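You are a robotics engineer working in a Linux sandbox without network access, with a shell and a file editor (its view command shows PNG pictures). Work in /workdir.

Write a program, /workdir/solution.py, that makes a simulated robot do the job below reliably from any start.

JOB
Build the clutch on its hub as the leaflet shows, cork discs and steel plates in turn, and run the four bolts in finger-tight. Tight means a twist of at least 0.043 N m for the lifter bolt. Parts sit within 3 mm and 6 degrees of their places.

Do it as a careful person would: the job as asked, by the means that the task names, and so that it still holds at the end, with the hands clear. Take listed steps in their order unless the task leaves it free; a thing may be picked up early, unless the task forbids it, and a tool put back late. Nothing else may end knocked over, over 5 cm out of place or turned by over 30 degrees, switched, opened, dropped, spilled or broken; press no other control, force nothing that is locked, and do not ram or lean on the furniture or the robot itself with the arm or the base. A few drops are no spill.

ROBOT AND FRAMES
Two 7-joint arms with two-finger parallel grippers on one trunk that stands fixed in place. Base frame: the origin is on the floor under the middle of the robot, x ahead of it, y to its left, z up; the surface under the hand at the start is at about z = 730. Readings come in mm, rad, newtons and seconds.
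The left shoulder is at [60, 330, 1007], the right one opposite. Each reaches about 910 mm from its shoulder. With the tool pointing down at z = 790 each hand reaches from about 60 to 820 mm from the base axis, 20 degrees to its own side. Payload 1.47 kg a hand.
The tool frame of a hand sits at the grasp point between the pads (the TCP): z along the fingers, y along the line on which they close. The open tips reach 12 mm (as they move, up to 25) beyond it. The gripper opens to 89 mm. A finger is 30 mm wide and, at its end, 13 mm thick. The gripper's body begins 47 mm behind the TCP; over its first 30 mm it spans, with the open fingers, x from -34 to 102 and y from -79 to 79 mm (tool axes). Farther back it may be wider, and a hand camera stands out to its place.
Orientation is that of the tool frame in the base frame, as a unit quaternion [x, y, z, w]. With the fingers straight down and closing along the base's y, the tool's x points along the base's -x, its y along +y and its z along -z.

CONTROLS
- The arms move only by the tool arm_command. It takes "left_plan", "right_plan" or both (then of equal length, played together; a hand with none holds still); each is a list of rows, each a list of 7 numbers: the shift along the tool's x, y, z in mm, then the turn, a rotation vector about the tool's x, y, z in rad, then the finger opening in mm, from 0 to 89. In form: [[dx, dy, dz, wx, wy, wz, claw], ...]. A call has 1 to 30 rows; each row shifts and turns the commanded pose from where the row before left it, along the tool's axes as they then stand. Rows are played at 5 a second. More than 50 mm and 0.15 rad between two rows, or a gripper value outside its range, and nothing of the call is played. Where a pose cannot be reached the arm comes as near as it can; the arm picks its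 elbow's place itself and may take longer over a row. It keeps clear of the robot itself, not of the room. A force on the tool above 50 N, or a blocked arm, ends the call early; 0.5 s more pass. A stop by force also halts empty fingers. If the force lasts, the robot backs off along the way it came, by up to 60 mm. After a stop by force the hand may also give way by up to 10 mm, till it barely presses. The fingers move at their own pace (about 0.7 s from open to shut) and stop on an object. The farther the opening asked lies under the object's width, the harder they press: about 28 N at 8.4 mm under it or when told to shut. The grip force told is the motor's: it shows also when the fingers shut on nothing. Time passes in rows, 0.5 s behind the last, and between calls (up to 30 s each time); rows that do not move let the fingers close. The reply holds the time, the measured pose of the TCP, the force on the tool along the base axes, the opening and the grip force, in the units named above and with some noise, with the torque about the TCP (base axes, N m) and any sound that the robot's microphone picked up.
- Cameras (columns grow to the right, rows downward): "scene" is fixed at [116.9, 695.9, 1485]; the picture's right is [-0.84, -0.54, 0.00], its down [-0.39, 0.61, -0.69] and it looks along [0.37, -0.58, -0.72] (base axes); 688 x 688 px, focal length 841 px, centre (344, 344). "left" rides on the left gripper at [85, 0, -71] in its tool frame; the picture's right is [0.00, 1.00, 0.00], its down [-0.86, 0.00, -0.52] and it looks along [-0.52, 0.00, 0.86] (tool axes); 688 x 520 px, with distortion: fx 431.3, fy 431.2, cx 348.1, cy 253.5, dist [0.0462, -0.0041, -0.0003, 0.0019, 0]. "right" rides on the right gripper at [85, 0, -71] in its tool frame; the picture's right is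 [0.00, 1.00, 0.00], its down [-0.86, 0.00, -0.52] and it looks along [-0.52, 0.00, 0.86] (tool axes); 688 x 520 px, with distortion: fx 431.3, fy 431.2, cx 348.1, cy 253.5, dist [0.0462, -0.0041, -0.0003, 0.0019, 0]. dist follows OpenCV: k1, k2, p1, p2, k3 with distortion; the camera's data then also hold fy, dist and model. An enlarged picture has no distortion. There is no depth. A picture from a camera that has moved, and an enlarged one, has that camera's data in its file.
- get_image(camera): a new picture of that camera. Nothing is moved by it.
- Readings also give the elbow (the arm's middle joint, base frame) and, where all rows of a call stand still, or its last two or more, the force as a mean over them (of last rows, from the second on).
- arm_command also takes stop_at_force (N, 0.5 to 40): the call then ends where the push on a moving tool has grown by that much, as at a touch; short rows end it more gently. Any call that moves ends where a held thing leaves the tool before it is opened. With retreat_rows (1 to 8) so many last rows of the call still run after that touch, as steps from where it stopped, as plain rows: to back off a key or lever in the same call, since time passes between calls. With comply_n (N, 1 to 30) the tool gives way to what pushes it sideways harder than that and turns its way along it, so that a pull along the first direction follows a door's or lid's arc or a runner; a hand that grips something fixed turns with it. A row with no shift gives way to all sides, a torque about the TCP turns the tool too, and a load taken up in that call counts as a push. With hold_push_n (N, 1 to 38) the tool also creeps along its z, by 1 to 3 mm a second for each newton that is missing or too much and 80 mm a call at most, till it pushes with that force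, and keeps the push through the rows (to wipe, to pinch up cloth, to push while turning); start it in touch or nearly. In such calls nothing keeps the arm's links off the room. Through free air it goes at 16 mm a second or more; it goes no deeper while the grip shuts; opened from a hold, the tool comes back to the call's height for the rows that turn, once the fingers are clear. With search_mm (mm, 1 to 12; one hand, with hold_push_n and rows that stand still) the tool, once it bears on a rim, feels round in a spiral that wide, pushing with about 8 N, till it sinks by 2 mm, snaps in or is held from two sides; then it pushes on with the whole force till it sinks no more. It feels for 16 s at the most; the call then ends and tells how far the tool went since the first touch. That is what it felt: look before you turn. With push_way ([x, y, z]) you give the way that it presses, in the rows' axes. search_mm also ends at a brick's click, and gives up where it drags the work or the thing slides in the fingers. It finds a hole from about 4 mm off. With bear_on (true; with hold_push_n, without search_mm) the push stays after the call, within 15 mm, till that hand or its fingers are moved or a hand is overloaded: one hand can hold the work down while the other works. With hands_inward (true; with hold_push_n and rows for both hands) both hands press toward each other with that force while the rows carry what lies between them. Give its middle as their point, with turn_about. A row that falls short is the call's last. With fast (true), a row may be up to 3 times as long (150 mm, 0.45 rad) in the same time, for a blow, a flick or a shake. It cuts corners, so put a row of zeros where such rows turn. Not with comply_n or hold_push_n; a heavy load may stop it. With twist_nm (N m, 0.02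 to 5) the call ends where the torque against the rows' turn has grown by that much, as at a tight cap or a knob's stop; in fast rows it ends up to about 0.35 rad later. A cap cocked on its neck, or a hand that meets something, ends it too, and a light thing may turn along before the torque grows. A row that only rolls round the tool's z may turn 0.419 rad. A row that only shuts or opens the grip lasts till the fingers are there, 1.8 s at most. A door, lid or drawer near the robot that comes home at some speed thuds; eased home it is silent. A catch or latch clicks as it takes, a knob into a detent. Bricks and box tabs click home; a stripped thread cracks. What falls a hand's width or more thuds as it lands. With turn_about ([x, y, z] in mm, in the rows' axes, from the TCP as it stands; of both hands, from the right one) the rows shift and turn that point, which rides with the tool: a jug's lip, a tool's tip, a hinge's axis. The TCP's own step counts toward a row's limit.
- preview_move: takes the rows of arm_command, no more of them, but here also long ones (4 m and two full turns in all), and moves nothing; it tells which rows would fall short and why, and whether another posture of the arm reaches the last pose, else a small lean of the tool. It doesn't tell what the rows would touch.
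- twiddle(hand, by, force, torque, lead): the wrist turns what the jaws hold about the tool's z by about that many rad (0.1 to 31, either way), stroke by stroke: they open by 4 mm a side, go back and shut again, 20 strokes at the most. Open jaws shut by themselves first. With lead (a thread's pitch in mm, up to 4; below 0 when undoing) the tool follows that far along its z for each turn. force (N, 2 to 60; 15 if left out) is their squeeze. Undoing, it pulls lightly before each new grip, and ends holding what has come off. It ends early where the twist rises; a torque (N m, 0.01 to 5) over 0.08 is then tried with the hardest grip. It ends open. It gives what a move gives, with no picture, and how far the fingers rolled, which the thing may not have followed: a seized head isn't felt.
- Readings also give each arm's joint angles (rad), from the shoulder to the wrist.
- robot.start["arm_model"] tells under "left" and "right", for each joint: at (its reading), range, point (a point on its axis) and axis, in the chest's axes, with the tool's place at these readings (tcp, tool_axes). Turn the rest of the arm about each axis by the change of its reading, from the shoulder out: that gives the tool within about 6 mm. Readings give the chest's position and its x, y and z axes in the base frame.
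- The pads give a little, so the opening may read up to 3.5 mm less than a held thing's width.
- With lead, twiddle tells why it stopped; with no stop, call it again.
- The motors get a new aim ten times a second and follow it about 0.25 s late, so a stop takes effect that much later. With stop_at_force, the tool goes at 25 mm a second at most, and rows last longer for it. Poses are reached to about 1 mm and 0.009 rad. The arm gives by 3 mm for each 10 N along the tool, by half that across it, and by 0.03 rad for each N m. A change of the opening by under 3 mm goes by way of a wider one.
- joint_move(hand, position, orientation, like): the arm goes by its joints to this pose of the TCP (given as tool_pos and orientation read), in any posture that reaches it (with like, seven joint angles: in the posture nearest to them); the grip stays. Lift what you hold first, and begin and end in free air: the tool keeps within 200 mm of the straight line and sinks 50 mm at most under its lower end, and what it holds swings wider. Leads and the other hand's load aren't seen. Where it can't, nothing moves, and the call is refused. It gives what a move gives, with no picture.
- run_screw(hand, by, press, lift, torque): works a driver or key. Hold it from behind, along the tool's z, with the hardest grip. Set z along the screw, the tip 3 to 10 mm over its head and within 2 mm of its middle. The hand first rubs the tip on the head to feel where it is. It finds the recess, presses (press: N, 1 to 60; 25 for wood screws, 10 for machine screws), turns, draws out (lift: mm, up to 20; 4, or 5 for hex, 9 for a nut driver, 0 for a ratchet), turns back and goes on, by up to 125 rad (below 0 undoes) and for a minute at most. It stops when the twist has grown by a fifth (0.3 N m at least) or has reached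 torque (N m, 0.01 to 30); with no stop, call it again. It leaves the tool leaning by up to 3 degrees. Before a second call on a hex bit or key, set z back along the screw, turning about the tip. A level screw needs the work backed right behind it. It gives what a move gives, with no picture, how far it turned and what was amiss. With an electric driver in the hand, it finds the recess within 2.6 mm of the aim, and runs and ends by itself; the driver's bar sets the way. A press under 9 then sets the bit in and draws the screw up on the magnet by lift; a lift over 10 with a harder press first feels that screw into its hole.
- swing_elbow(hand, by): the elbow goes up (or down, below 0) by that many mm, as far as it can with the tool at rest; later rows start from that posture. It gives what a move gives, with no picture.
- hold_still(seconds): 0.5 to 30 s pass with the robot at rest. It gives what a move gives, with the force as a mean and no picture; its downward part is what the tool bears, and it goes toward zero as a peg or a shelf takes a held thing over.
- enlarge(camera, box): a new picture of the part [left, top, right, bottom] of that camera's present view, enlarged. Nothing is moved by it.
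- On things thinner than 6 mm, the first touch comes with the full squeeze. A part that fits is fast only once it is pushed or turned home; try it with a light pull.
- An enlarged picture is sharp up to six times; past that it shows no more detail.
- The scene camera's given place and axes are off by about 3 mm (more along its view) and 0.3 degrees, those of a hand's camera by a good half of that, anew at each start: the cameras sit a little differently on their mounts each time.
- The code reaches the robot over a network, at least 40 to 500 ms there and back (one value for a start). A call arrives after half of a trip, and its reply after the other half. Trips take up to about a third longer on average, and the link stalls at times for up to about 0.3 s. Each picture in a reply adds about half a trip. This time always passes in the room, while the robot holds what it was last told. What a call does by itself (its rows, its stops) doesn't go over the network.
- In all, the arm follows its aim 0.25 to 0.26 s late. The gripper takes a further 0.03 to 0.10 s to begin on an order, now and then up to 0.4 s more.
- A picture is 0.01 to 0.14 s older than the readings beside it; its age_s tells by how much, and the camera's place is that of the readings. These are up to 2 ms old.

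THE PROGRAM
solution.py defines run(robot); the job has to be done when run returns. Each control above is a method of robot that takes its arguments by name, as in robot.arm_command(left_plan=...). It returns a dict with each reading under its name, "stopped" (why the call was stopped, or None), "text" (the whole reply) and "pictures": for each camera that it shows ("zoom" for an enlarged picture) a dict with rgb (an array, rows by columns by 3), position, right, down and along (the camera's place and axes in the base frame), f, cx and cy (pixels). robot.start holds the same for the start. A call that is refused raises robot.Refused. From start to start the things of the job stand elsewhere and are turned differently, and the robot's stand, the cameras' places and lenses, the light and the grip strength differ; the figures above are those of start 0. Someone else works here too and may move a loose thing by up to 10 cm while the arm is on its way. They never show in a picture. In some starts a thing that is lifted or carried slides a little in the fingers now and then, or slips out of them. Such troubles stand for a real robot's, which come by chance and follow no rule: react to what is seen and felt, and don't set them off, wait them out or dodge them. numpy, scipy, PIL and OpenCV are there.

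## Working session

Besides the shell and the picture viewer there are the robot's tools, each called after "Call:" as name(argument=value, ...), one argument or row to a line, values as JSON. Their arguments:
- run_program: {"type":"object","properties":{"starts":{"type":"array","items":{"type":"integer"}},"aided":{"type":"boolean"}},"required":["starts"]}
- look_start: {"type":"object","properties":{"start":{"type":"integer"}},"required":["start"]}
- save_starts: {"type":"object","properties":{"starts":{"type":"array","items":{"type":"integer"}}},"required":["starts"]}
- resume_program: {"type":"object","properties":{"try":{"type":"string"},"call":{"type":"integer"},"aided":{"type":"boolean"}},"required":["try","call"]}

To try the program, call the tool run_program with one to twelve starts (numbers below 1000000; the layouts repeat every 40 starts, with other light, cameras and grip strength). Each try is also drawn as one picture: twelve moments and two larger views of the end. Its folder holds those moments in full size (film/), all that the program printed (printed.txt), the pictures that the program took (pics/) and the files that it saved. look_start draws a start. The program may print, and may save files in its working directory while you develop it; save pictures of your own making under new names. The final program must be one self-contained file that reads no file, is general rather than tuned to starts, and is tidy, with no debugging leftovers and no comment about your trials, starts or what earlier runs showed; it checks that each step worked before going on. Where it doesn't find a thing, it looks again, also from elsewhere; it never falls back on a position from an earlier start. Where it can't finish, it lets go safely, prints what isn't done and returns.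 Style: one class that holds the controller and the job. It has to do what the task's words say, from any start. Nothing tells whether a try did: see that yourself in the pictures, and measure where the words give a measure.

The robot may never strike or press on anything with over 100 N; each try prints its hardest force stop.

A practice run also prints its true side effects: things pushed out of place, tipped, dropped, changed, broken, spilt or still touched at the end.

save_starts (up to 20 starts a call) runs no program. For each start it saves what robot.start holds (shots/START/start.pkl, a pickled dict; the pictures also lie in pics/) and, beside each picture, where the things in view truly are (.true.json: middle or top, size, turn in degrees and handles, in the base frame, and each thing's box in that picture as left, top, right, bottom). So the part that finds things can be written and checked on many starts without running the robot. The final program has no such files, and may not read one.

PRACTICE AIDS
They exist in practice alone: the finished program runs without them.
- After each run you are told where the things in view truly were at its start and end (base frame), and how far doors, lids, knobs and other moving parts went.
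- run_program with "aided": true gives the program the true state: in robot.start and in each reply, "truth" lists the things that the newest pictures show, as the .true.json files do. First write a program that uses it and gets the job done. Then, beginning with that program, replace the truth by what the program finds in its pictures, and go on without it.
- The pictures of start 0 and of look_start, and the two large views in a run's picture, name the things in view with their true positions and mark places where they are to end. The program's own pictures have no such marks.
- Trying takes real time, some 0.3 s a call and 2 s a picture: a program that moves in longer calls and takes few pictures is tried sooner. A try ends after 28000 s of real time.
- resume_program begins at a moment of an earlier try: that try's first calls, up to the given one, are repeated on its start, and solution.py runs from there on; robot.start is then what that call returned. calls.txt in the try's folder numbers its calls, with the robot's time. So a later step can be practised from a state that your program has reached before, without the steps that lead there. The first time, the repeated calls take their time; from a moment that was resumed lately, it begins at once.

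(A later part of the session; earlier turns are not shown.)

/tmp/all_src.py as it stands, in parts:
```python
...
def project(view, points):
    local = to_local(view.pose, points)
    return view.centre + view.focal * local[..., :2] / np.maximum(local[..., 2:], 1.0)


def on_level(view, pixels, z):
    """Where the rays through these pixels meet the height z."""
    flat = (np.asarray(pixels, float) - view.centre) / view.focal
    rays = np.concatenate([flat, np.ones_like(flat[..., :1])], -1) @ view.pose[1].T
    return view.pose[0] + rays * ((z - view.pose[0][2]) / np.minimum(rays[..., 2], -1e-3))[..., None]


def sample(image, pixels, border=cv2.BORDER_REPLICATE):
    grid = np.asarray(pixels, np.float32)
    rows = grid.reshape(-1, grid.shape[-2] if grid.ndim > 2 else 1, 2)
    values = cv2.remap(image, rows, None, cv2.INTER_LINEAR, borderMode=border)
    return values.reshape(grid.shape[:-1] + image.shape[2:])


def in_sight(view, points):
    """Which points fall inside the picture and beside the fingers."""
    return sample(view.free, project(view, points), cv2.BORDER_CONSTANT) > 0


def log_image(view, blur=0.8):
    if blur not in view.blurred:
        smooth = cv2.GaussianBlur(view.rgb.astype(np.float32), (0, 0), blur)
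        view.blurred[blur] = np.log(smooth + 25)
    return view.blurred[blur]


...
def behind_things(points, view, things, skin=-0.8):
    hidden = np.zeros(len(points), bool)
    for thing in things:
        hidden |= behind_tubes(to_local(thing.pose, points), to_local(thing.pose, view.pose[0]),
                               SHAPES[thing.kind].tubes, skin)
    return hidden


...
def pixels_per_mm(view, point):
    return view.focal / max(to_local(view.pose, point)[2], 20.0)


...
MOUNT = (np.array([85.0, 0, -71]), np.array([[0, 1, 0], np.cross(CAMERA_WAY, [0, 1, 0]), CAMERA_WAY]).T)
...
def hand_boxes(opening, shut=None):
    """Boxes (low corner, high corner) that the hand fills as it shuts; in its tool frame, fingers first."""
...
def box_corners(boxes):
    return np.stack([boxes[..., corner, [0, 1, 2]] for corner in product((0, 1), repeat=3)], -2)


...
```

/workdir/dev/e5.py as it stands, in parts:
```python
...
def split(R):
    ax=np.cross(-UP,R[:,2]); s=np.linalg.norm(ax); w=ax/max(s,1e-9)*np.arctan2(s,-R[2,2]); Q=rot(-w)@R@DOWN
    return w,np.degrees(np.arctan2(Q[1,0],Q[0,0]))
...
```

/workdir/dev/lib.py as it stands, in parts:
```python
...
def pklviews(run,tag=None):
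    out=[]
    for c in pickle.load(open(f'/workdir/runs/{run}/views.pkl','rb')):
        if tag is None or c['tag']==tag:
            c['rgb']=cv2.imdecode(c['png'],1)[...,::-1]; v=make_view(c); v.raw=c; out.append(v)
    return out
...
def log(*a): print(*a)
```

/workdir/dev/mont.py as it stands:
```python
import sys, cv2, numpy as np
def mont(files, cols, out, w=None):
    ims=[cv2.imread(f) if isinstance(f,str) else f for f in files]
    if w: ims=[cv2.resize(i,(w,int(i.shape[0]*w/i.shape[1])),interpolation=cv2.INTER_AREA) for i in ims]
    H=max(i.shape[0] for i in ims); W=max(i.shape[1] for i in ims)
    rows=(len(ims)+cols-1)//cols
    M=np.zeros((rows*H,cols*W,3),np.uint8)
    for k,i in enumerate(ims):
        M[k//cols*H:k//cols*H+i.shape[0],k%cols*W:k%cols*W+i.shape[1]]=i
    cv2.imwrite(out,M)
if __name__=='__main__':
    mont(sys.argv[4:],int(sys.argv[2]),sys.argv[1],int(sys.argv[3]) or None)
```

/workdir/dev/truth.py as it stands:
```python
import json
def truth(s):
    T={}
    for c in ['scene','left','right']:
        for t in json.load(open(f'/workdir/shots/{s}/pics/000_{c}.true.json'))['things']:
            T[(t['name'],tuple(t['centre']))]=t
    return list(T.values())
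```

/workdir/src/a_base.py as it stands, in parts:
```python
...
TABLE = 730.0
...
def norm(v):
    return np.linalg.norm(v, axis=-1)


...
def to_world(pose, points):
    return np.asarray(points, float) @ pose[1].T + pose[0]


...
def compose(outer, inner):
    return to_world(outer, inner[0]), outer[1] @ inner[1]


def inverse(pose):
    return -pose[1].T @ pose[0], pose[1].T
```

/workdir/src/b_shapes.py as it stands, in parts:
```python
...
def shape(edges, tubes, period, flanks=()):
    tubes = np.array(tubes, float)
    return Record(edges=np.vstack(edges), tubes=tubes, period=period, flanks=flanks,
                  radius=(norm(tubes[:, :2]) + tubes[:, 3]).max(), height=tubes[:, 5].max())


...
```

View /workdir/view/a.png

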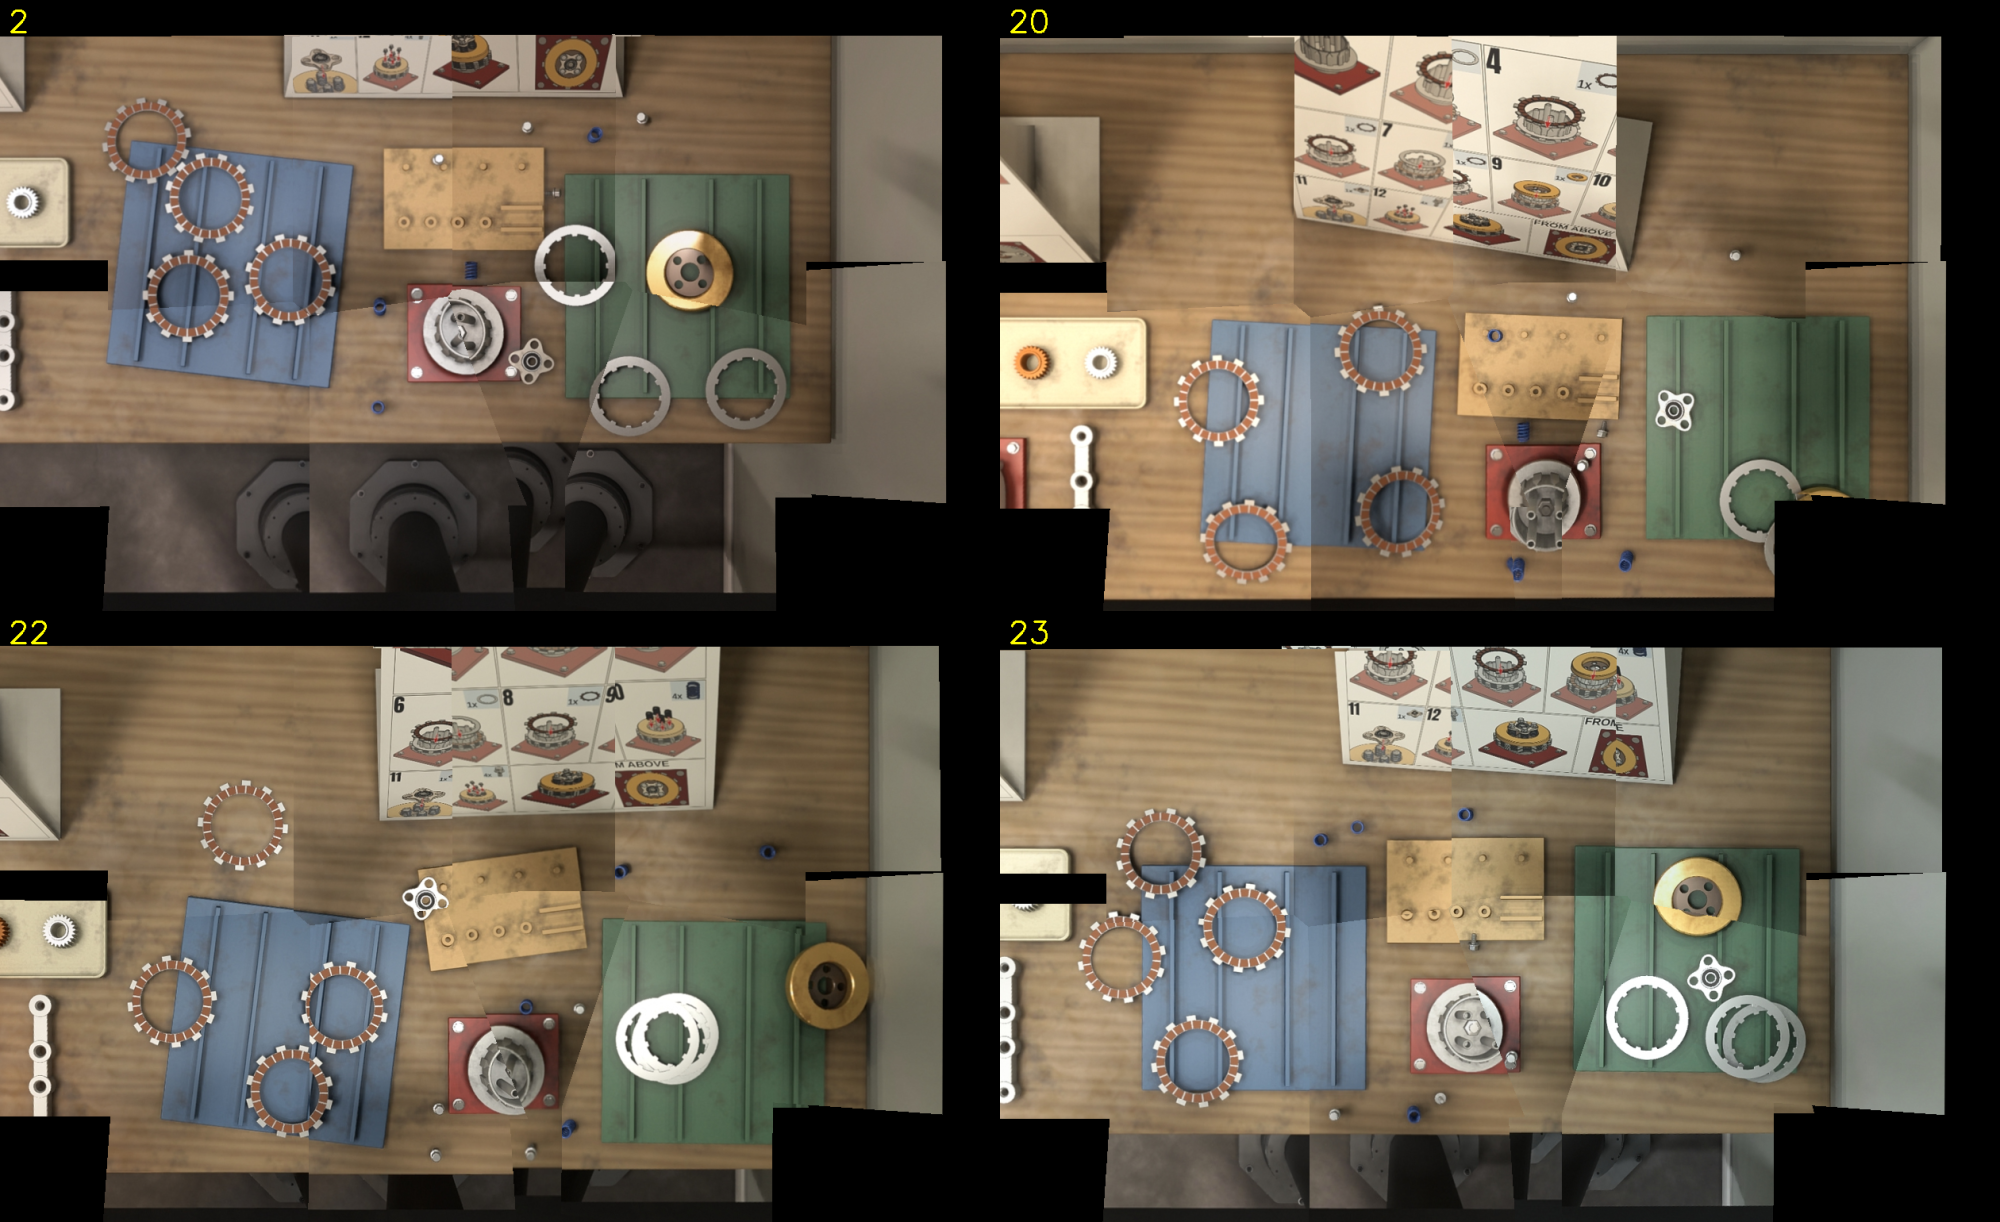

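```bash
cd /workdir/dev; cat > q.py <<'E'
from lib import *
from truth import *
H=pickle.load(open('hubs.pkl','rb')); R={}
for s,h in H.items():
    if s in (16,29,33): continue
    for t in truth(s): R.setdefault(t['name'],[]).append(np.r_[np.array(t['centre'])-h*[1,1,0],t['tilt']])
for k,v in R.items(): v=np.array(v); print(k,len(v),v.min(0).round(),v.max(0).round())
for k in ('blue coil spring','lifter bolt','star plate'):
    from collections import Counter
    print(k,sorted(Counter((t['foot_top_z'][0],t['centre'][2],t['tilt']) for s in range(40) for t in truth(s) if t['name']==k).items()))
V=pklviews('012_start22'); print([(v.raw['tag'],v.rgb.shape,round(v.focal)) for v in V[:6]], V[0].raw.keys())
E
python3 q.py
```

```text
cork clutch disc 120 [ -88. -113.  731.    0.] [310. 462. 745.  12.]
steel clutch plate 89 [-102. -421.  736.    0.] [202. 177. 747.  12.]
gold pressure plate 30 [ -92. -415.  744.    0.] [223. -74. 752.  12.]
blue coil spring 116 [-104. -341.  738.    0.] [303. 347. 749.  90.]
star plate 30 [ -99. -425.  734.    0.] [290. 275. 751.  24.]
lifter bolt 92 [-112. -256.  736.    0.] [313. 360. 749. 180.]
ribbed drain board 3 [  46. -289.  736.    0.] [ 69. 311. 736.   0.]
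blue coil spring [((727.0, 738.0, 90), 8), ((729.0, 738.0, 90), 8), ((730.0, 741.0, 0), 88), ((736.0, 747.0, 0), 30), ((738.0, 749.0, 0), 18)]
lifter bolt [((723.0, 736.0, 71), 4), ((724.0, 736.0, 71), 2), ((725.0, 740.0, 34), 1), ((727.0, 737.0, 100), 2), ((730.0, 740.0, 180), 2), ((730.0, 741.0, 0), 82), ((736.0, 746.0, 0), 19), ((738.0, 749.0, 0), 13)]
star plate [((729.0, 739.0, 10), 1), ((729.0, 739.0, 11), 1), ((729.0, 741.0, 14), 1), ((729.0, 745.0, 23), 1), ((730.0, 734.0, 0), 3), ((730.0, 737.0, 6), 1), ((730.0, 738.0, 8), 2), ((730.0, 738.0, 10), 1), ((730.0, 741.0, 17), 1), ((730.0, 743.0, 24), 1), ((732.0, 742.0, 12), 1), ((733.0, 742.0, 12), 1), ((734.0, 745.0, 13), 1), ((734.0, 746.0, 15), 1), ((734.0, 747.0, 16), 1), ((734.0, 748.0, 17), 1), ((735.0, 739.0, 0), 5), ((735.0, 743.0, 9), 1), ((735.0, 744.0, 8), 1), ((735.0, 744.0, 10), 1), ((735.0, 744.0, 13), 1), ((735.0, 746.0, 17), 2), ((735.0, 747.0, 19), 1), ((735.0, 747.0, 20), 1), ((736.0, 740.0, 0), 1), ((738.0, 742.0, 0), 1), ((742.0, 748.0, 4), 1), ((743.0, 747.0, 0), 3), ((743.0, 748.0, 4), 1), ((746.0, 751.0, 1), 1)]
[('wide', (516, 688, 3), 435), ('quad', (516, 688, 3), 830), ('quad', (516, 688, 3), 830), ('quad', (516, 688, 3), 831), ('quad', (516, 688, 3), 831), ('wide', (516, 688, 3), 435)] dict_keys(['position', 'right', 'down', 'along', 'f', 'cx', 'cy', 'age_s', 'png', 'tag', 'hand', 'tcp', 'opening', 'truth', 'rgb'])
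```

```bash
cd /workdir/dev; cat > surv.py <<'E'
from lib import *
SET=(0,2,3,6,8,9,12,15,20,21,22,23)
def views(s,tag):
    V=pklviews(f'012_start{s}',tag)
    for v in V:
        v.tool=compose(v.pose,inverse(MOUNT)); v.hand=v.raw['hand']
        for block in hand_boxes(89)[:6]:
            c=project(v,to_world(v.tool,box_corners(block+[[-.5],[.5]]))); cv2.fillConvexPoly(v.free,cv2.convexHull(np.rint(c).astype(np.int32)),0)
    return V
def known(s):
    from truth import truth
    T={tuple(t['centre']):t for t in truth(s)}
    for v in pklviews(f'012_start{s}','wide'):
        for t in (v.raw['truth'] or []):
            if 'board' not in t['name'] and not any(norm(np.array(k)-t['centre'])<1.5 for k in T): T[tuple(t['centre'])]=t
    return [t for t in T.values() if any(k in t['name'] for k in ('cork','steel','gold','spring','star','bolt'))]
E
cat > q.py <<'E'
from surv import *
ims=[]
for s in SET:
    print(s,len(known(s)),end='; ')
    V=views(s,'wide'); H=np.zeros((200,200))
    for v in V:
        L=log_image(v,1.6); t=(L[...,[0,2]]-L[...,[1]])[v.free>0]
        H+=np.histogram2d(t[:,0],t[:,1],200,[[-.8,.8],[-.8,.8]])[0]
    im=cv2.applyColorMap(np.uint8(255*np.clip(np.log1p(H/20)/7,0,1)),cv2.COLORMAP_JET); im=cv2.resize(im,(400,400)); cv2.line(im,(200,0),(200,400),(255,255,255)); cv2.line(im,(0,200),(400,200),(255,255,255)); cv2.putText(im,str(s),(5,25),0,.8,(255,255,255)); ims.append(im)
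mont(ims,4,'../view/a.png',320)
mont([v.rgb[...,::-1]*(v.free[...,None]*.6+.4) for v in views(22,'wide')],4,'../view/b.png',480)
E
python3 q.py
```

```text
0 16; 2 16; 3 16; 6 16; 8 17; 9 16; 12 16; 15 16; 20 16; 21 16; 22 16; 23 16; 
```

View /workdir/view/a.png

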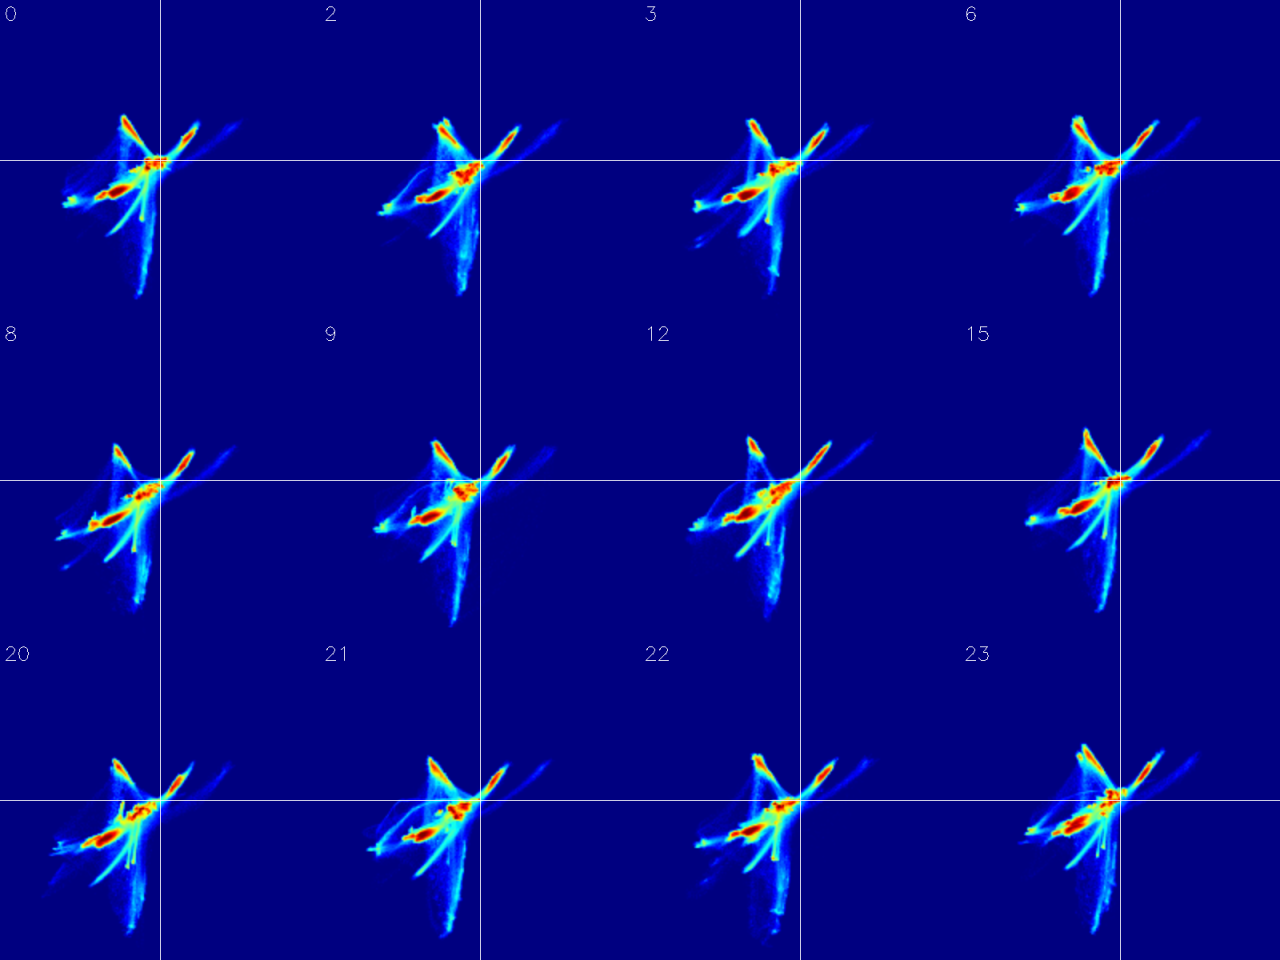

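View /workdir/view/b.png

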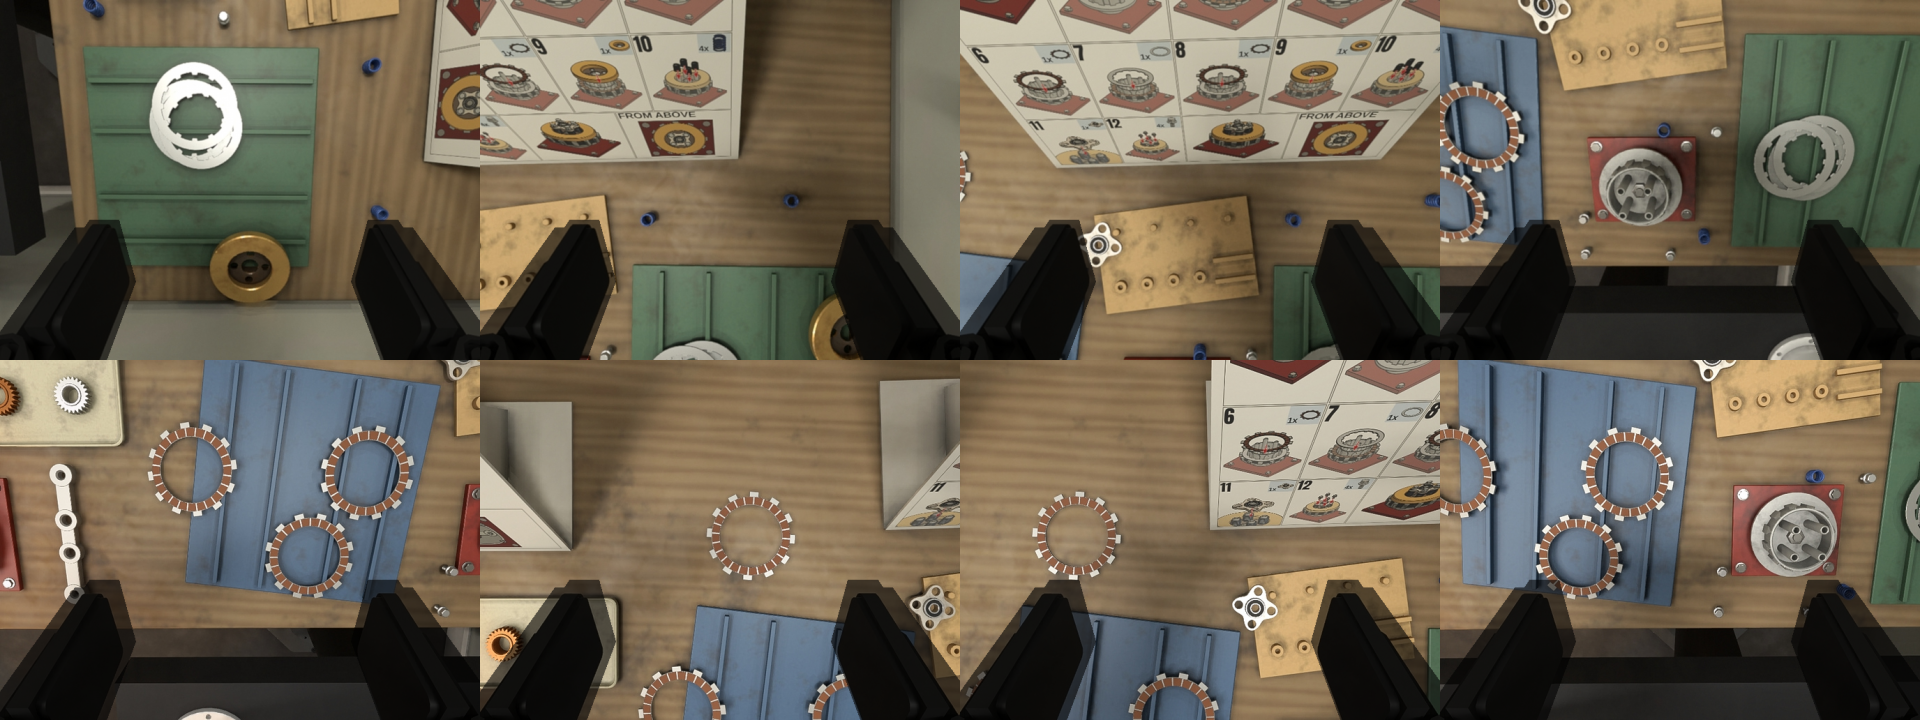

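```bash
cd /workdir; cat > src/c_hint.py <<'E'


# ------------------------------------------------------------------ finding
# The bench is mapped on a grid. A tint is the logarithm of red and of blue against green.

CELL = 2.0
GRID = np.moveaxis(np.mgrid[150:1000:CELL, -760:620:CELL], 0, -1)
TINTS = {"wood": (0.17, -0.25), "grey": (0.04, -0.06), "yellow": (0.22, -0.47), "green": (-0.16, -0.17),
         "blue": (-0.13, 0.17), "red": (0.55, -0.1)}


def disc(radius):
    size = 2 * int(radius / CELL) + 1
    return cv2.getStructuringElement(cv2.MORPH_ELLIPSE, (size, size))


def opened(mask, radius):
    return cv2.morphologyEx(mask.astype(np.uint8), cv2.MORPH_OPEN, disc(radius)) > 0


def blobs(mask, least):
    """The rows and columns of each connected part of a mask that has at least so many cells."""
    count, labels, stats, _ = cv2.connectedComponentsWithStats(mask.astype(np.uint8))
    return [np.nonzero(labels == label) for label in range(1, count) if stats[label, 4] >= least]


def tints(image):
    return image[..., [0, 2]] - image[..., [1]]


def plan_of(view, z):
    """A view laid on the grid at a height: its colours, the cells it shows, and which surface each seems to be."""
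    pixels = project(view, np.dstack([GRID, np.full(GRID.shape[:2], z)]))
    image, shown = sample(log_image(view), pixels), sample(view.free, pixels, cv2.BORDER_CONSTANT) > 0
    tint = tints(image)
    woody = shown & (norm(tint - TINTS["wood"]) < 0.13)
    if woody.sum() > 500:
        tint += TINTS["wood"] - np.median(tint[woody], 0)
    labels = np.argmin([norm(tint - reference) for reference in TINTS.values()], 0)
    return Record(image=image, shown=shown, **{name: shown & (labels == k) for k, name in enumerate(TINTS)})


def edge_field(plan):
    """How strong an edge runs through each cell, with twice its direction as the phase."""
    dx, dy = (cv2.Sobel(plan.image, cv2.CV_32F, a, b) / 4 for a, b in ((0, 1), (1, 0)))
    field = ((dx + 1j * dy) ** 2).sum(-1)
    return field / (abs(field) + 0.15 ** 2) * cv2.erode(plan.shown.astype(np.uint8), disc(CELL))


def round_hints(view):
    """Middles of what may be discs or plates, most likely first."""
    level, field = TABLE + 12, edge_field(plan_of(view, TABLE + 12))
    offsets = np.add.outer(np.arange(-32, 33), 1j * np.arange(-32, 33)) * CELL
    responses = []
    for radii in ((40.4, 51), (31, 54.5)):
        band = sum(np.exp(-0.5 * ((abs(offsets) - radius) / 1.6) ** 2) / radius for radius in radii)
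        kernel = band / band.sum() * np.exp(2j * np.angle(offsets))
        responses.append(sum(cv2.filter2D(np.float32(part(field)), -1, np.float32(part(kernel)))
                             for part in (np.real, np.imag)))
    response = np.max(responses, 0)
    peaks = np.nonzero((response > 0.2) & (response >= cv2.dilate(response, disc(6))))
    log('round', np.c_[GRID[peaks], 100 * response[peaks]].round().astype(int).tolist())  #D
    return [np.r_[cell, level] for cell in GRID[peaks][np.argsort(-response[peaks])]]


def small_hints(view, things):
    """Places where a small patch differs in tint from all round it and none of these things explains it."""
    scale = pixels_per_mm(view, on_level(view, view.centre, TABLE))
    shrink = min(1.0, 1.3 / scale)
    tint = cv2.resize(tints(log_image(view)), None, fx=shrink, fy=shrink, interpolation=cv2.INTER_AREA)
    coded = np.uint8(np.clip(tint * 150 + 128, 0, 255))
    ground = np.dstack([cv2.medianBlur(coded[..., k].copy(), int(27 * scale * shrink) * 2 + 1) for k in (0, 1)])
    ground = (ground - 128.0) / 150
    odd = norm(tint - ground) > 0.14
    pixels = (np.argwhere(odd)[:, ::-1] + 0.5) / shrink - 0.5
    floor = on_level(view, pixels, TABLE)
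    odd[odd] = in_sight(view, floor) & ~behind_things(floor, view, things, -3)
    odd = cv2.morphologyEx(odd.astype(np.uint8), cv2.MORPH_OPEN, np.ones((2, 2)))
    hints = []
    for cells in blobs(cv2.morphologyEx(odd, cv2.MORPH_CLOSE, np.ones((3, 3))), 30 * (scale * shrink) ** 2):
        points = on_level(view, (np.c_[cells[::-1]] + 0.5) / shrink - 0.5, TABLE + 13)
        hints.append(Record(point=points.mean(0), size=2 * norm(points - points.mean(0)).max(), tint=tint[cells].mean(0),
                            area=len(points) / (scale * shrink) ** 2, ground=ground[cells].mean(0)))
    return hints
E
cat > dev/q.py <<'E'
from surv import *
import lib
KIND={'cork':'cork','steel':'steel','gold':'gold','blue':'spring','star':'star','lifter':'bolt'}
out=[]; lib.log=lambda *a: out.append(a[1])
for s in SET:
    K=known(s); rings=[t for t in K if t['name'].split()[0] in('cork','steel','gold')]; best=[[] for t in rings]; false=[]
    t0=time.time()
    for v in views(s,'wide'):
        round_hints(v)
        for x,y,r in out[-1]:
            d=[norm((on_level(v,project(v,t['centre']),742))[:2]-(x,y)) for t in rings]; k=np.argmin(d)
            if d[k]<6: best[k].append(r)
            else: false.append((r,x,y,round(d[k])))
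    print(s,[(t['name'][0],sorted(b)[::-1]) for t,b in zip(rings,best)],'\n    false',len(false),sorted(false)[::-1][:9],'%.1f'%(time.time()-t0))
E
cd dev; python3 q.py
```

```text
0 [('c', [39, 31]), ('s', [47, 36]), ('c', [40, 39]), ('s', [66, 53]), ('c', [38, 21]), ('s', [73, 71, 41]), ('c', [47, 43, 39, 20]), ('g', [87, 82])] 
    false 136 [(62, 418, -10, 108), (53, 432, -30, 97), (52, 428, -12, 111), (49, 418, -20, 99), (46, 568, -300, 10), (46, 564, -298, 11), (43, 382, -108, 10), (42, 376, -116, 10), (37, 436, -26, 104)] 1.0
2 [('c', [34, 21]), ('s', [60, 48, 30, 29, 26]), ('c', [34, 31]), ('s', [61, 45, 44, 36]), ('c', [27]), ('s', [70, 49, 47, 41, 25]), ('c', [33, 25, 24]), ('g', [87, 81, 45, 31])] 
    false 140 [(66, 532, -12, 173), (60, 528, -24, 165), (56, 528, -24, 165), (52, 510, -14, 184), (49, 524, -22, 169), (45, 622, -174, 12), (45, 320, -80, 199), (44, 276, 174, 323), (41, 278, 38, 318)] 0.9
3 [('c', []), ('s', [51, 43, 42]), ('c', [29, 24]), ('s', [53, 46]), ('c', []), ('s', [48, 21]), ('c', [41, 37, 34, 32]), ('g', [86, 70])] 
    false 150 [(57, 378, -88, 96), (54, 374, -96, 99), (53, 362, -66, 67), (51, 372, -74, 78), (48, 374, -472, 6), (41, 384, -298, 16), (36, 384, -76, 84), (36, 384, -298, 13), (34, 350, 10, 9)] 1.0
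6 [('c', [51, 35, 33]), ('s', [54, 53, 40, 24, 22]), ('c', [29, 26, 24]), ('s', [57, 54, 53]), ('c', [27]), ('s', [57, 53, 29, 28, 25]), ('c', [40, 28, 25]), ('g', [68, 30])] 
    false 142 [(65, 528, -14, 179), (55, 526, -28, 192), (54, 536, -34, 193), (54, 508, -16, 173), (52, 518, -22, 182), (44, 320, -82, 262), (43, 274, 40, 205), (42, 274, 172, 176), (40, 516, -26, 186)] 1.1
8 [('c', [38, 29, 23]), ('s', [44, 42, 24]), ('c', [34, 34, 33]), ('s', [70, 51]), ('c', [30, 30, 23, 20]), ('s', [47]), ('c', [27, 26]), ('g', [80])] 
    false 116 [(55, 372, -126, 115), (55, 364, -128, 112), (54, 376, -136, 127), (49, 372, -146, 133), (49, 302, -44, 8), (40, 370, -472, 16), (38, 542, -538, 11), (38, 380, -118, 117), (34, 390, -124, 128)] 1.0
9 [('c', [39, 37, 29, 20]), ('s', [65, 53]), ('c', [25, 23, 23]), ('s', [50, 38, 37, 32, 30]), ('c', [30]), ('s', [45, 36, 33, 29]), ('c', [41, 38, 22]), ('g', [84, 84, 29])] 
    false 139 [(58, 418, -10, 116), (55, 424, -16, 111), (53, 430, -30, 99), (40, 398, -132, 10), (39, 398, -132, 11), (38, 442, -20, 113), (37, 434, -28, 103), (36, 386, -112, 13), (35, 596, -404, 12)] 1.1
12 [('c', [29, 26]), ('s', [58, 34]), ('c', [35, 34]), ('s', [39, 39, 34]), ('c', [51, 50, 48, 38]), ('s', [54, 29]), ('c', [45, 36, 26]), ('g', [77, 75, 30])] 
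    false 165 [(53, 478, -176, 82), (45, 276, 38, 141), (44, 278, 170, 127), (41, 482, -186, 84), (40, 636, -560, 11), (39, 480, -170, 86), (39, 426, 50, 9), (38, 288, -172, 113), (37, 478, -174, 83)] 1.1
15 [('c', [38, 37, 26]), ('s', [69, 56, 44, 40]), ('c', [20]), ('s', [60, 41, 32]), ('c', [29]), ('s', [62, 47, 42]), ('c', [22]), ('g', [88, 79])] 
    false 110 [(60, 418, -12, 132), (59, 428, -30, 144), (57, 424, -18, 134), (45, 482, 112, 7), (39, 434, -30, 141), (38, 432, -318, 15), (37, 614, -356, 12), (37, 528, -316, 88), (37, 482, 94, 10)] 1.0
20 [('c', [34]), ('s', []), ('c', [34, 20]), ('s', [48, 34]), ('c', [34, 25]), ('s', [20]), ('c', [33, 33, 33]), ('g', [26])] 
    false 131 [(48, 314, -126, 181), (48, 302, -128, 183), (38, 508, 86, 8), (36, 510, 68, 12), (36, 324, -134, 189), (35, 332, -122, 178), (35, 332, -392, 13), (35, 330, -134, 190), (33, 850, -4, 352)] 1.0
21 [('c', [32, 25]), ('s', [57, 47, 43]), ('c', [45, 38, 37, 32, 20]), ('s', [72, 69, 66]), ('c', [27, 22, 21]), ('s', [67, 63, 51]), ('c', [31, 25]), ('g', [79, 77, 67, 66])] 
    false 141 [(66, 532, -10, 176), (59, 530, -22, 165), (55, 532, -28, 161), (52, 542, -34, 156), (52, 508, -14, 174), (48, 514, -24, 164), (47, 520, -22, 165), (46, 278, 172, 211), (45, 322, -80, 233)] 1.0
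22 [('c', [48, 47]), ('s', []), ('c', [42, 42, 39, 28, 26]), ('s', [51, 50]), ('c', [26]), ('s', [48]), ('c', []), ('g', [68])] 
    false 122 [(58, 368, -94, 185), (57, 364, -66, 211), (55, 372, -70, 205), (52, 412, -290, 6), (50, 372, -84, 194), (39, 350, -60, 215), (36, 406, -280, 9), (36, 386, -76, 200), (34, 460, 110, 20)] 1.0
23 [('c', [25, 24]), ('s', [53, 33]), ('c', [42, 42]), ('s', [61, 57]), ('c', [30]), ('s', [71, 59, 30, 28, 25]), ('c', [44, 33, 32]), ('g', [89, 88])] 
    false 119 [(62, 416, -10, 247), (55, 426, -34, 223), (55, 420, -36, 222), (53, 424, -18, 239), (52, 416, -20, 237), (47, 410, -390, 10), (40, 600, -324, 13), (40, 594, -328, 7), (40, 416, -372, 9)] 1.1
```

```bash
cd /workdir; python3 - <<'E'
p='src/c_hint.py'; s=open(p).read()
a=s.index('def round_hints'); b=s.index('def small_hints')
s=s[:a]+'''def on_circles(values, radii, width, waves=0):
    """For each cell, the mean of the values on circles round it, weighted by a wave along them."""
    offsets = np.add.outer(np.arange(-34, 35), 1j * np.arange(-34, 35)) * CELL
    band = sum(np.exp(-0.5 * ((abs(offsets) - radius) / width) ** 2) / radius for radius in radii)
    kernel = band / band.sum() * np.exp(1j * waves * np.angle(offsets))
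    return sum(cv2.filter2D(np.float32(part(values)), -1, np.float32(part(kernel))) for part in (np.real, np.imag))


def round_hints(view):
    """Middles of what may be plates (two smooth circles) or cork discs (a busy band), most likely first."""
    level, field = TABLE + 12, edge_field(plan_of(view, TABLE + 12))
    response = np.max([on_circles(field, (40.4, 51), 1.6, 2), on_circles(field, (31, 54.5), 1.6, 2),
                       on_circles(abs(field), (46.5,), 3) - on_circles(abs(field), (31, 65), 2)], 0)
    peaks = np.nonzero((response > 0.28) & (response >= cv2.dilate(response, disc(6))))
    log('round', np.c_[GRID[peaks], 100 * response[peaks]].round().astype(int).tolist())  #D
    return [np.r_[cell, level] for cell in GRID[peaks][np.argsort(-response[peaks])]]


'''+s[b:]
open(p,'w').write(s)
E
cd dev; sed -i 's/else: false.append/elif d[k]>16 and norm(on_level(v,project(v,np.r_[HUB[s],775]),742)[:2]-(x,y))>45 and x<HUB[s][0]+330 and x>HUB[s][0]-110: false.append/; s/^out=\[\]/HUB={0:(430,-25),2:(530,-25),3:(380,-80),6:(530,-30),8:(380,-126),9:(430,-25),12:(480,-180),15:(430,-25),20:(330,-125),21:(530,-25),22:(380,-75),23:(430,-25)}\nout=[]/' q.py; python3 q.py
```

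```text
0 [('c', [40, 31]), ('s', [47, 36]), ('c', [40, 39]), ('s', [66, 53]), ('c', [38]), ('s', [73, 71, 41]), ('c', [47, 46, 43]), ('g', [87, 82])] 
    false 11 [(36, 582, -302, 20), (36, 424, -278, 18), (35, 400, -262, 16), (35, 370, 280, 87), (31, 370, 286, 94), (30, 494, 188, 53), (29, 504, -294, 61), (29, 490, 374, 20), (29, 482, -430, 19)] 1.4
2 [('c', []), ('s', [60, 48, 30, 29]), ('c', [48]), ('s', [61, 45, 44, 36]), ('c', []), ('s', [70, 49, 47, 41]), ('c', [45, 36]), ('g', [87, 81, 45, 31])] 
    false 15 [(33, 696, -292, 90), (32, 770, 352, 21), (32, 686, -296, 79), (32, 684, -298, 74), (31, 510, 184, 88), (31, 502, 186, 97), (29, 700, 262, 32), (29, 512, 194, 86), (29, 476, -368, 18)] 1.4
3 [('c', []), ('s', [51, 43, 42]), ('c', [43]), ('s', [53, 46]), ('c', []), ('s', [48]), ('c', [46, 42, 41, 34]), ('g', [86, 70])] 
    false 16 [(34, 528, -348, 93), (33, 518, 102, 22), (33, 408, 332, 23), (32, 546, 184, 70), (32, 478, -344, 101), (30, 474, -348, 99), (29, 530, 102, 28), (29, 508, 102, 21), (29, 506, 100, 24)] 1.5
6 [('c', [51, 35]), ('s', [54, 53, 40]), ('c', [40]), ('s', [57, 54, 53]), ('c', [47]), ('s', [57, 53, 29, 28]), ('c', [40, 32]), ('g', [68, 30])] 
    false 17 [(37, 854, -168, 129), (37, 686, 242, 123), (37, 448, 128, 19), (34, 520, -322, 121), (34, 518, -322, 122), (33, 858, -156, 138), (33, 858, -178, 130), (33, 686, 244, 125), (33, 522, -324, 120)] 1.3
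8 [('c', [33, 31]), ('s', [44, 42]), ('c', [49]), ('s', [70, 51]), ('c', [48, 45]), ('s', [47]), ('c', [31]), ('g', [80])] 
    false 12 [(33, 510, -412, 134), (33, 458, 148, 96), (31, 376, 578, 340), (31, 362, -504, 17), (30, 514, -418, 128), (30, 458, 138, 96), (30, 458, 132, 96), (30, 348, 136, 78), (29, 484, -420, 135)] 1.4
9 [('c', [43, 38, 29]), ('s', [65, 53]), ('c', [43, 39, 37]), ('s', [50, 38, 37, 32, 30]), ('c', [47, 37]), ('s', [45, 36, 33, 29]), ('c', [47, 41]), ('g', [84, 84, 29])] 
    false 10 [(34, 604, 240, 180), (32, 592, -294, 116), (32, 496, -294, 100), (32, 424, -240, 17), (31, 586, -294, 116), (31, 544, 230, 131), (30, 608, 232, 187), (29, 592, -426, 18), (29, 586, -392, 18)] 1.3
12 [('c', [29]), ('s', [58, 34]), ('c', [35, 34]), ('s', [39, 39, 34]), ('c', [51, 50, 48, 38]), ('s', [54, 29]), ('c', [45, 36]), ('g', [77, 75, 30])] 
    false 9 [(37, 476, 526, 345), (33, 640, 102, 74), (30, 646, 550, 399), (30, 636, 102, 71), (30, 458, 532, 347), (30, 434, 28, 25), (29, 644, -590, 20), (29, 640, 108, 80), (28, 652, 552, 402)] 1.3
15 [('c', [46, 38]), ('s', [69, 56, 44, 40]), ('c', [38, 36]), ('s', [60, 41, 32]), ('c', [48]), ('s', [62, 47, 42]), ('c', [51, 46]), ('g', [88, 79])] 
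    false 11 [(43, 450, 294, 16), (40, 524, -316, 92), (39, 520, -320, 97), (36, 524, -318, 91), (36, 390, 236, 95), (32, 392, 242, 89), (31, 594, -266, 23), (31, 526, 236, 106), (30, 464, 100, 18)] 1.3
20 [('c', []), ('s', []), ('c', [34]), ('s', [48, 34]), ('c', [48]), ('s', []), ('c', [40, 39, 33]), ('g', [])] 
    false 13 [(37, 512, -398, 194), (33, 508, 58, 22), (32, 324, 580, 321), (31, 510, -396, 191), (30, 502, -202, 267), (30, 338, 152, 102), (30, 308, 168, 89), (29, 518, 64, 18), (29, 338, 590, 325)] 1.3
21 [('c', [47, 44, 32]), ('s', [57, 47, 43]), ('c', [45, 38, 32]), ('s', [72, 69, 66]), ('c', [40]), ('s', [67, 63, 51]), ('c', [50, 49]), ('g', [79, 77, 67, 66])] 
    false 17 [(39, 676, -286, 19), (38, 680, -284, 18), (36, 672, -298, 22), (35, 684, -282, 17), (35, 528, -204, 17), (34, 628, 150, 89), (33, 680, 344, 21), (33, 668, 344, 19), (32, 674, -306, 20)] 1.3
22 [('c', [48, 47]), ('s', []), ('c', [42, 42, 39]), ('s', [51, 50]), ('c', [49, 28]), ('s', [48]), ('c', [59, 59]), ('g', [68])] 
    false 17 [(39, 532, 184, 98), (39, 530, 188, 99), (39, 528, 186, 95), (35, 518, -340, 111), (35, 416, 618, 279), (34, 460, 110, 20), (34, 344, 618, 298), (32, 532, 188, 101), (32, 324, -338, 95)] 1.7
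23 [('c', []), ('s', [53, 33]), ('c', [42]), ('s', [61, 57]), ('c', [34]), ('s', [71, 59, 30]), ('c', [47, 33]), ('g', [89, 88])] 
    false 9 [(43, 388, 296, 18), (38, 458, 236, 99), (34, 548, 236, 21), (33, 458, 242, 97), (32, 538, 236, 26), (31, 604, -334, 19), (30, 608, -306, 20), (29, 388, 236, 78), (28, 572, -312, 17)] 1.7
```

```bash
cd /workdir/dev; cat > q2.py <<'E'
from surv import *
ims=[]
for s,k in ((2,5),(2,7),(3,4),(22,6),(23,4),(20,4)):
    v=views(s,'wide')[k]; p=plan_of(v,742); f=edge_field(p); r,c=np.nonzero(p.shown); c0=np.array(np.nonzero(p.shown)).mean(1).astype(int)
    sl=(slice(max(0,c0[0]-130),c0[0]+130),slice(max(0,c0[1]-150),c0[1]+150))
    t=tints(p.image)
    for a in (np.clip(np.exp(p.image)-25,0,255)[...,::-1]*p.shown[...,None], np.dstack([abs(f)*255]*3), np.dstack([np.clip(128+400*(t[...,0]+.5*t[...,1]),0,255)]*3)):
        ims.append(np.uint8(a[sl][::-1,::-1]))
mont(ims,6,'../view/a.png',330)
E
python3 q2.py
```

```text
(no output)
```

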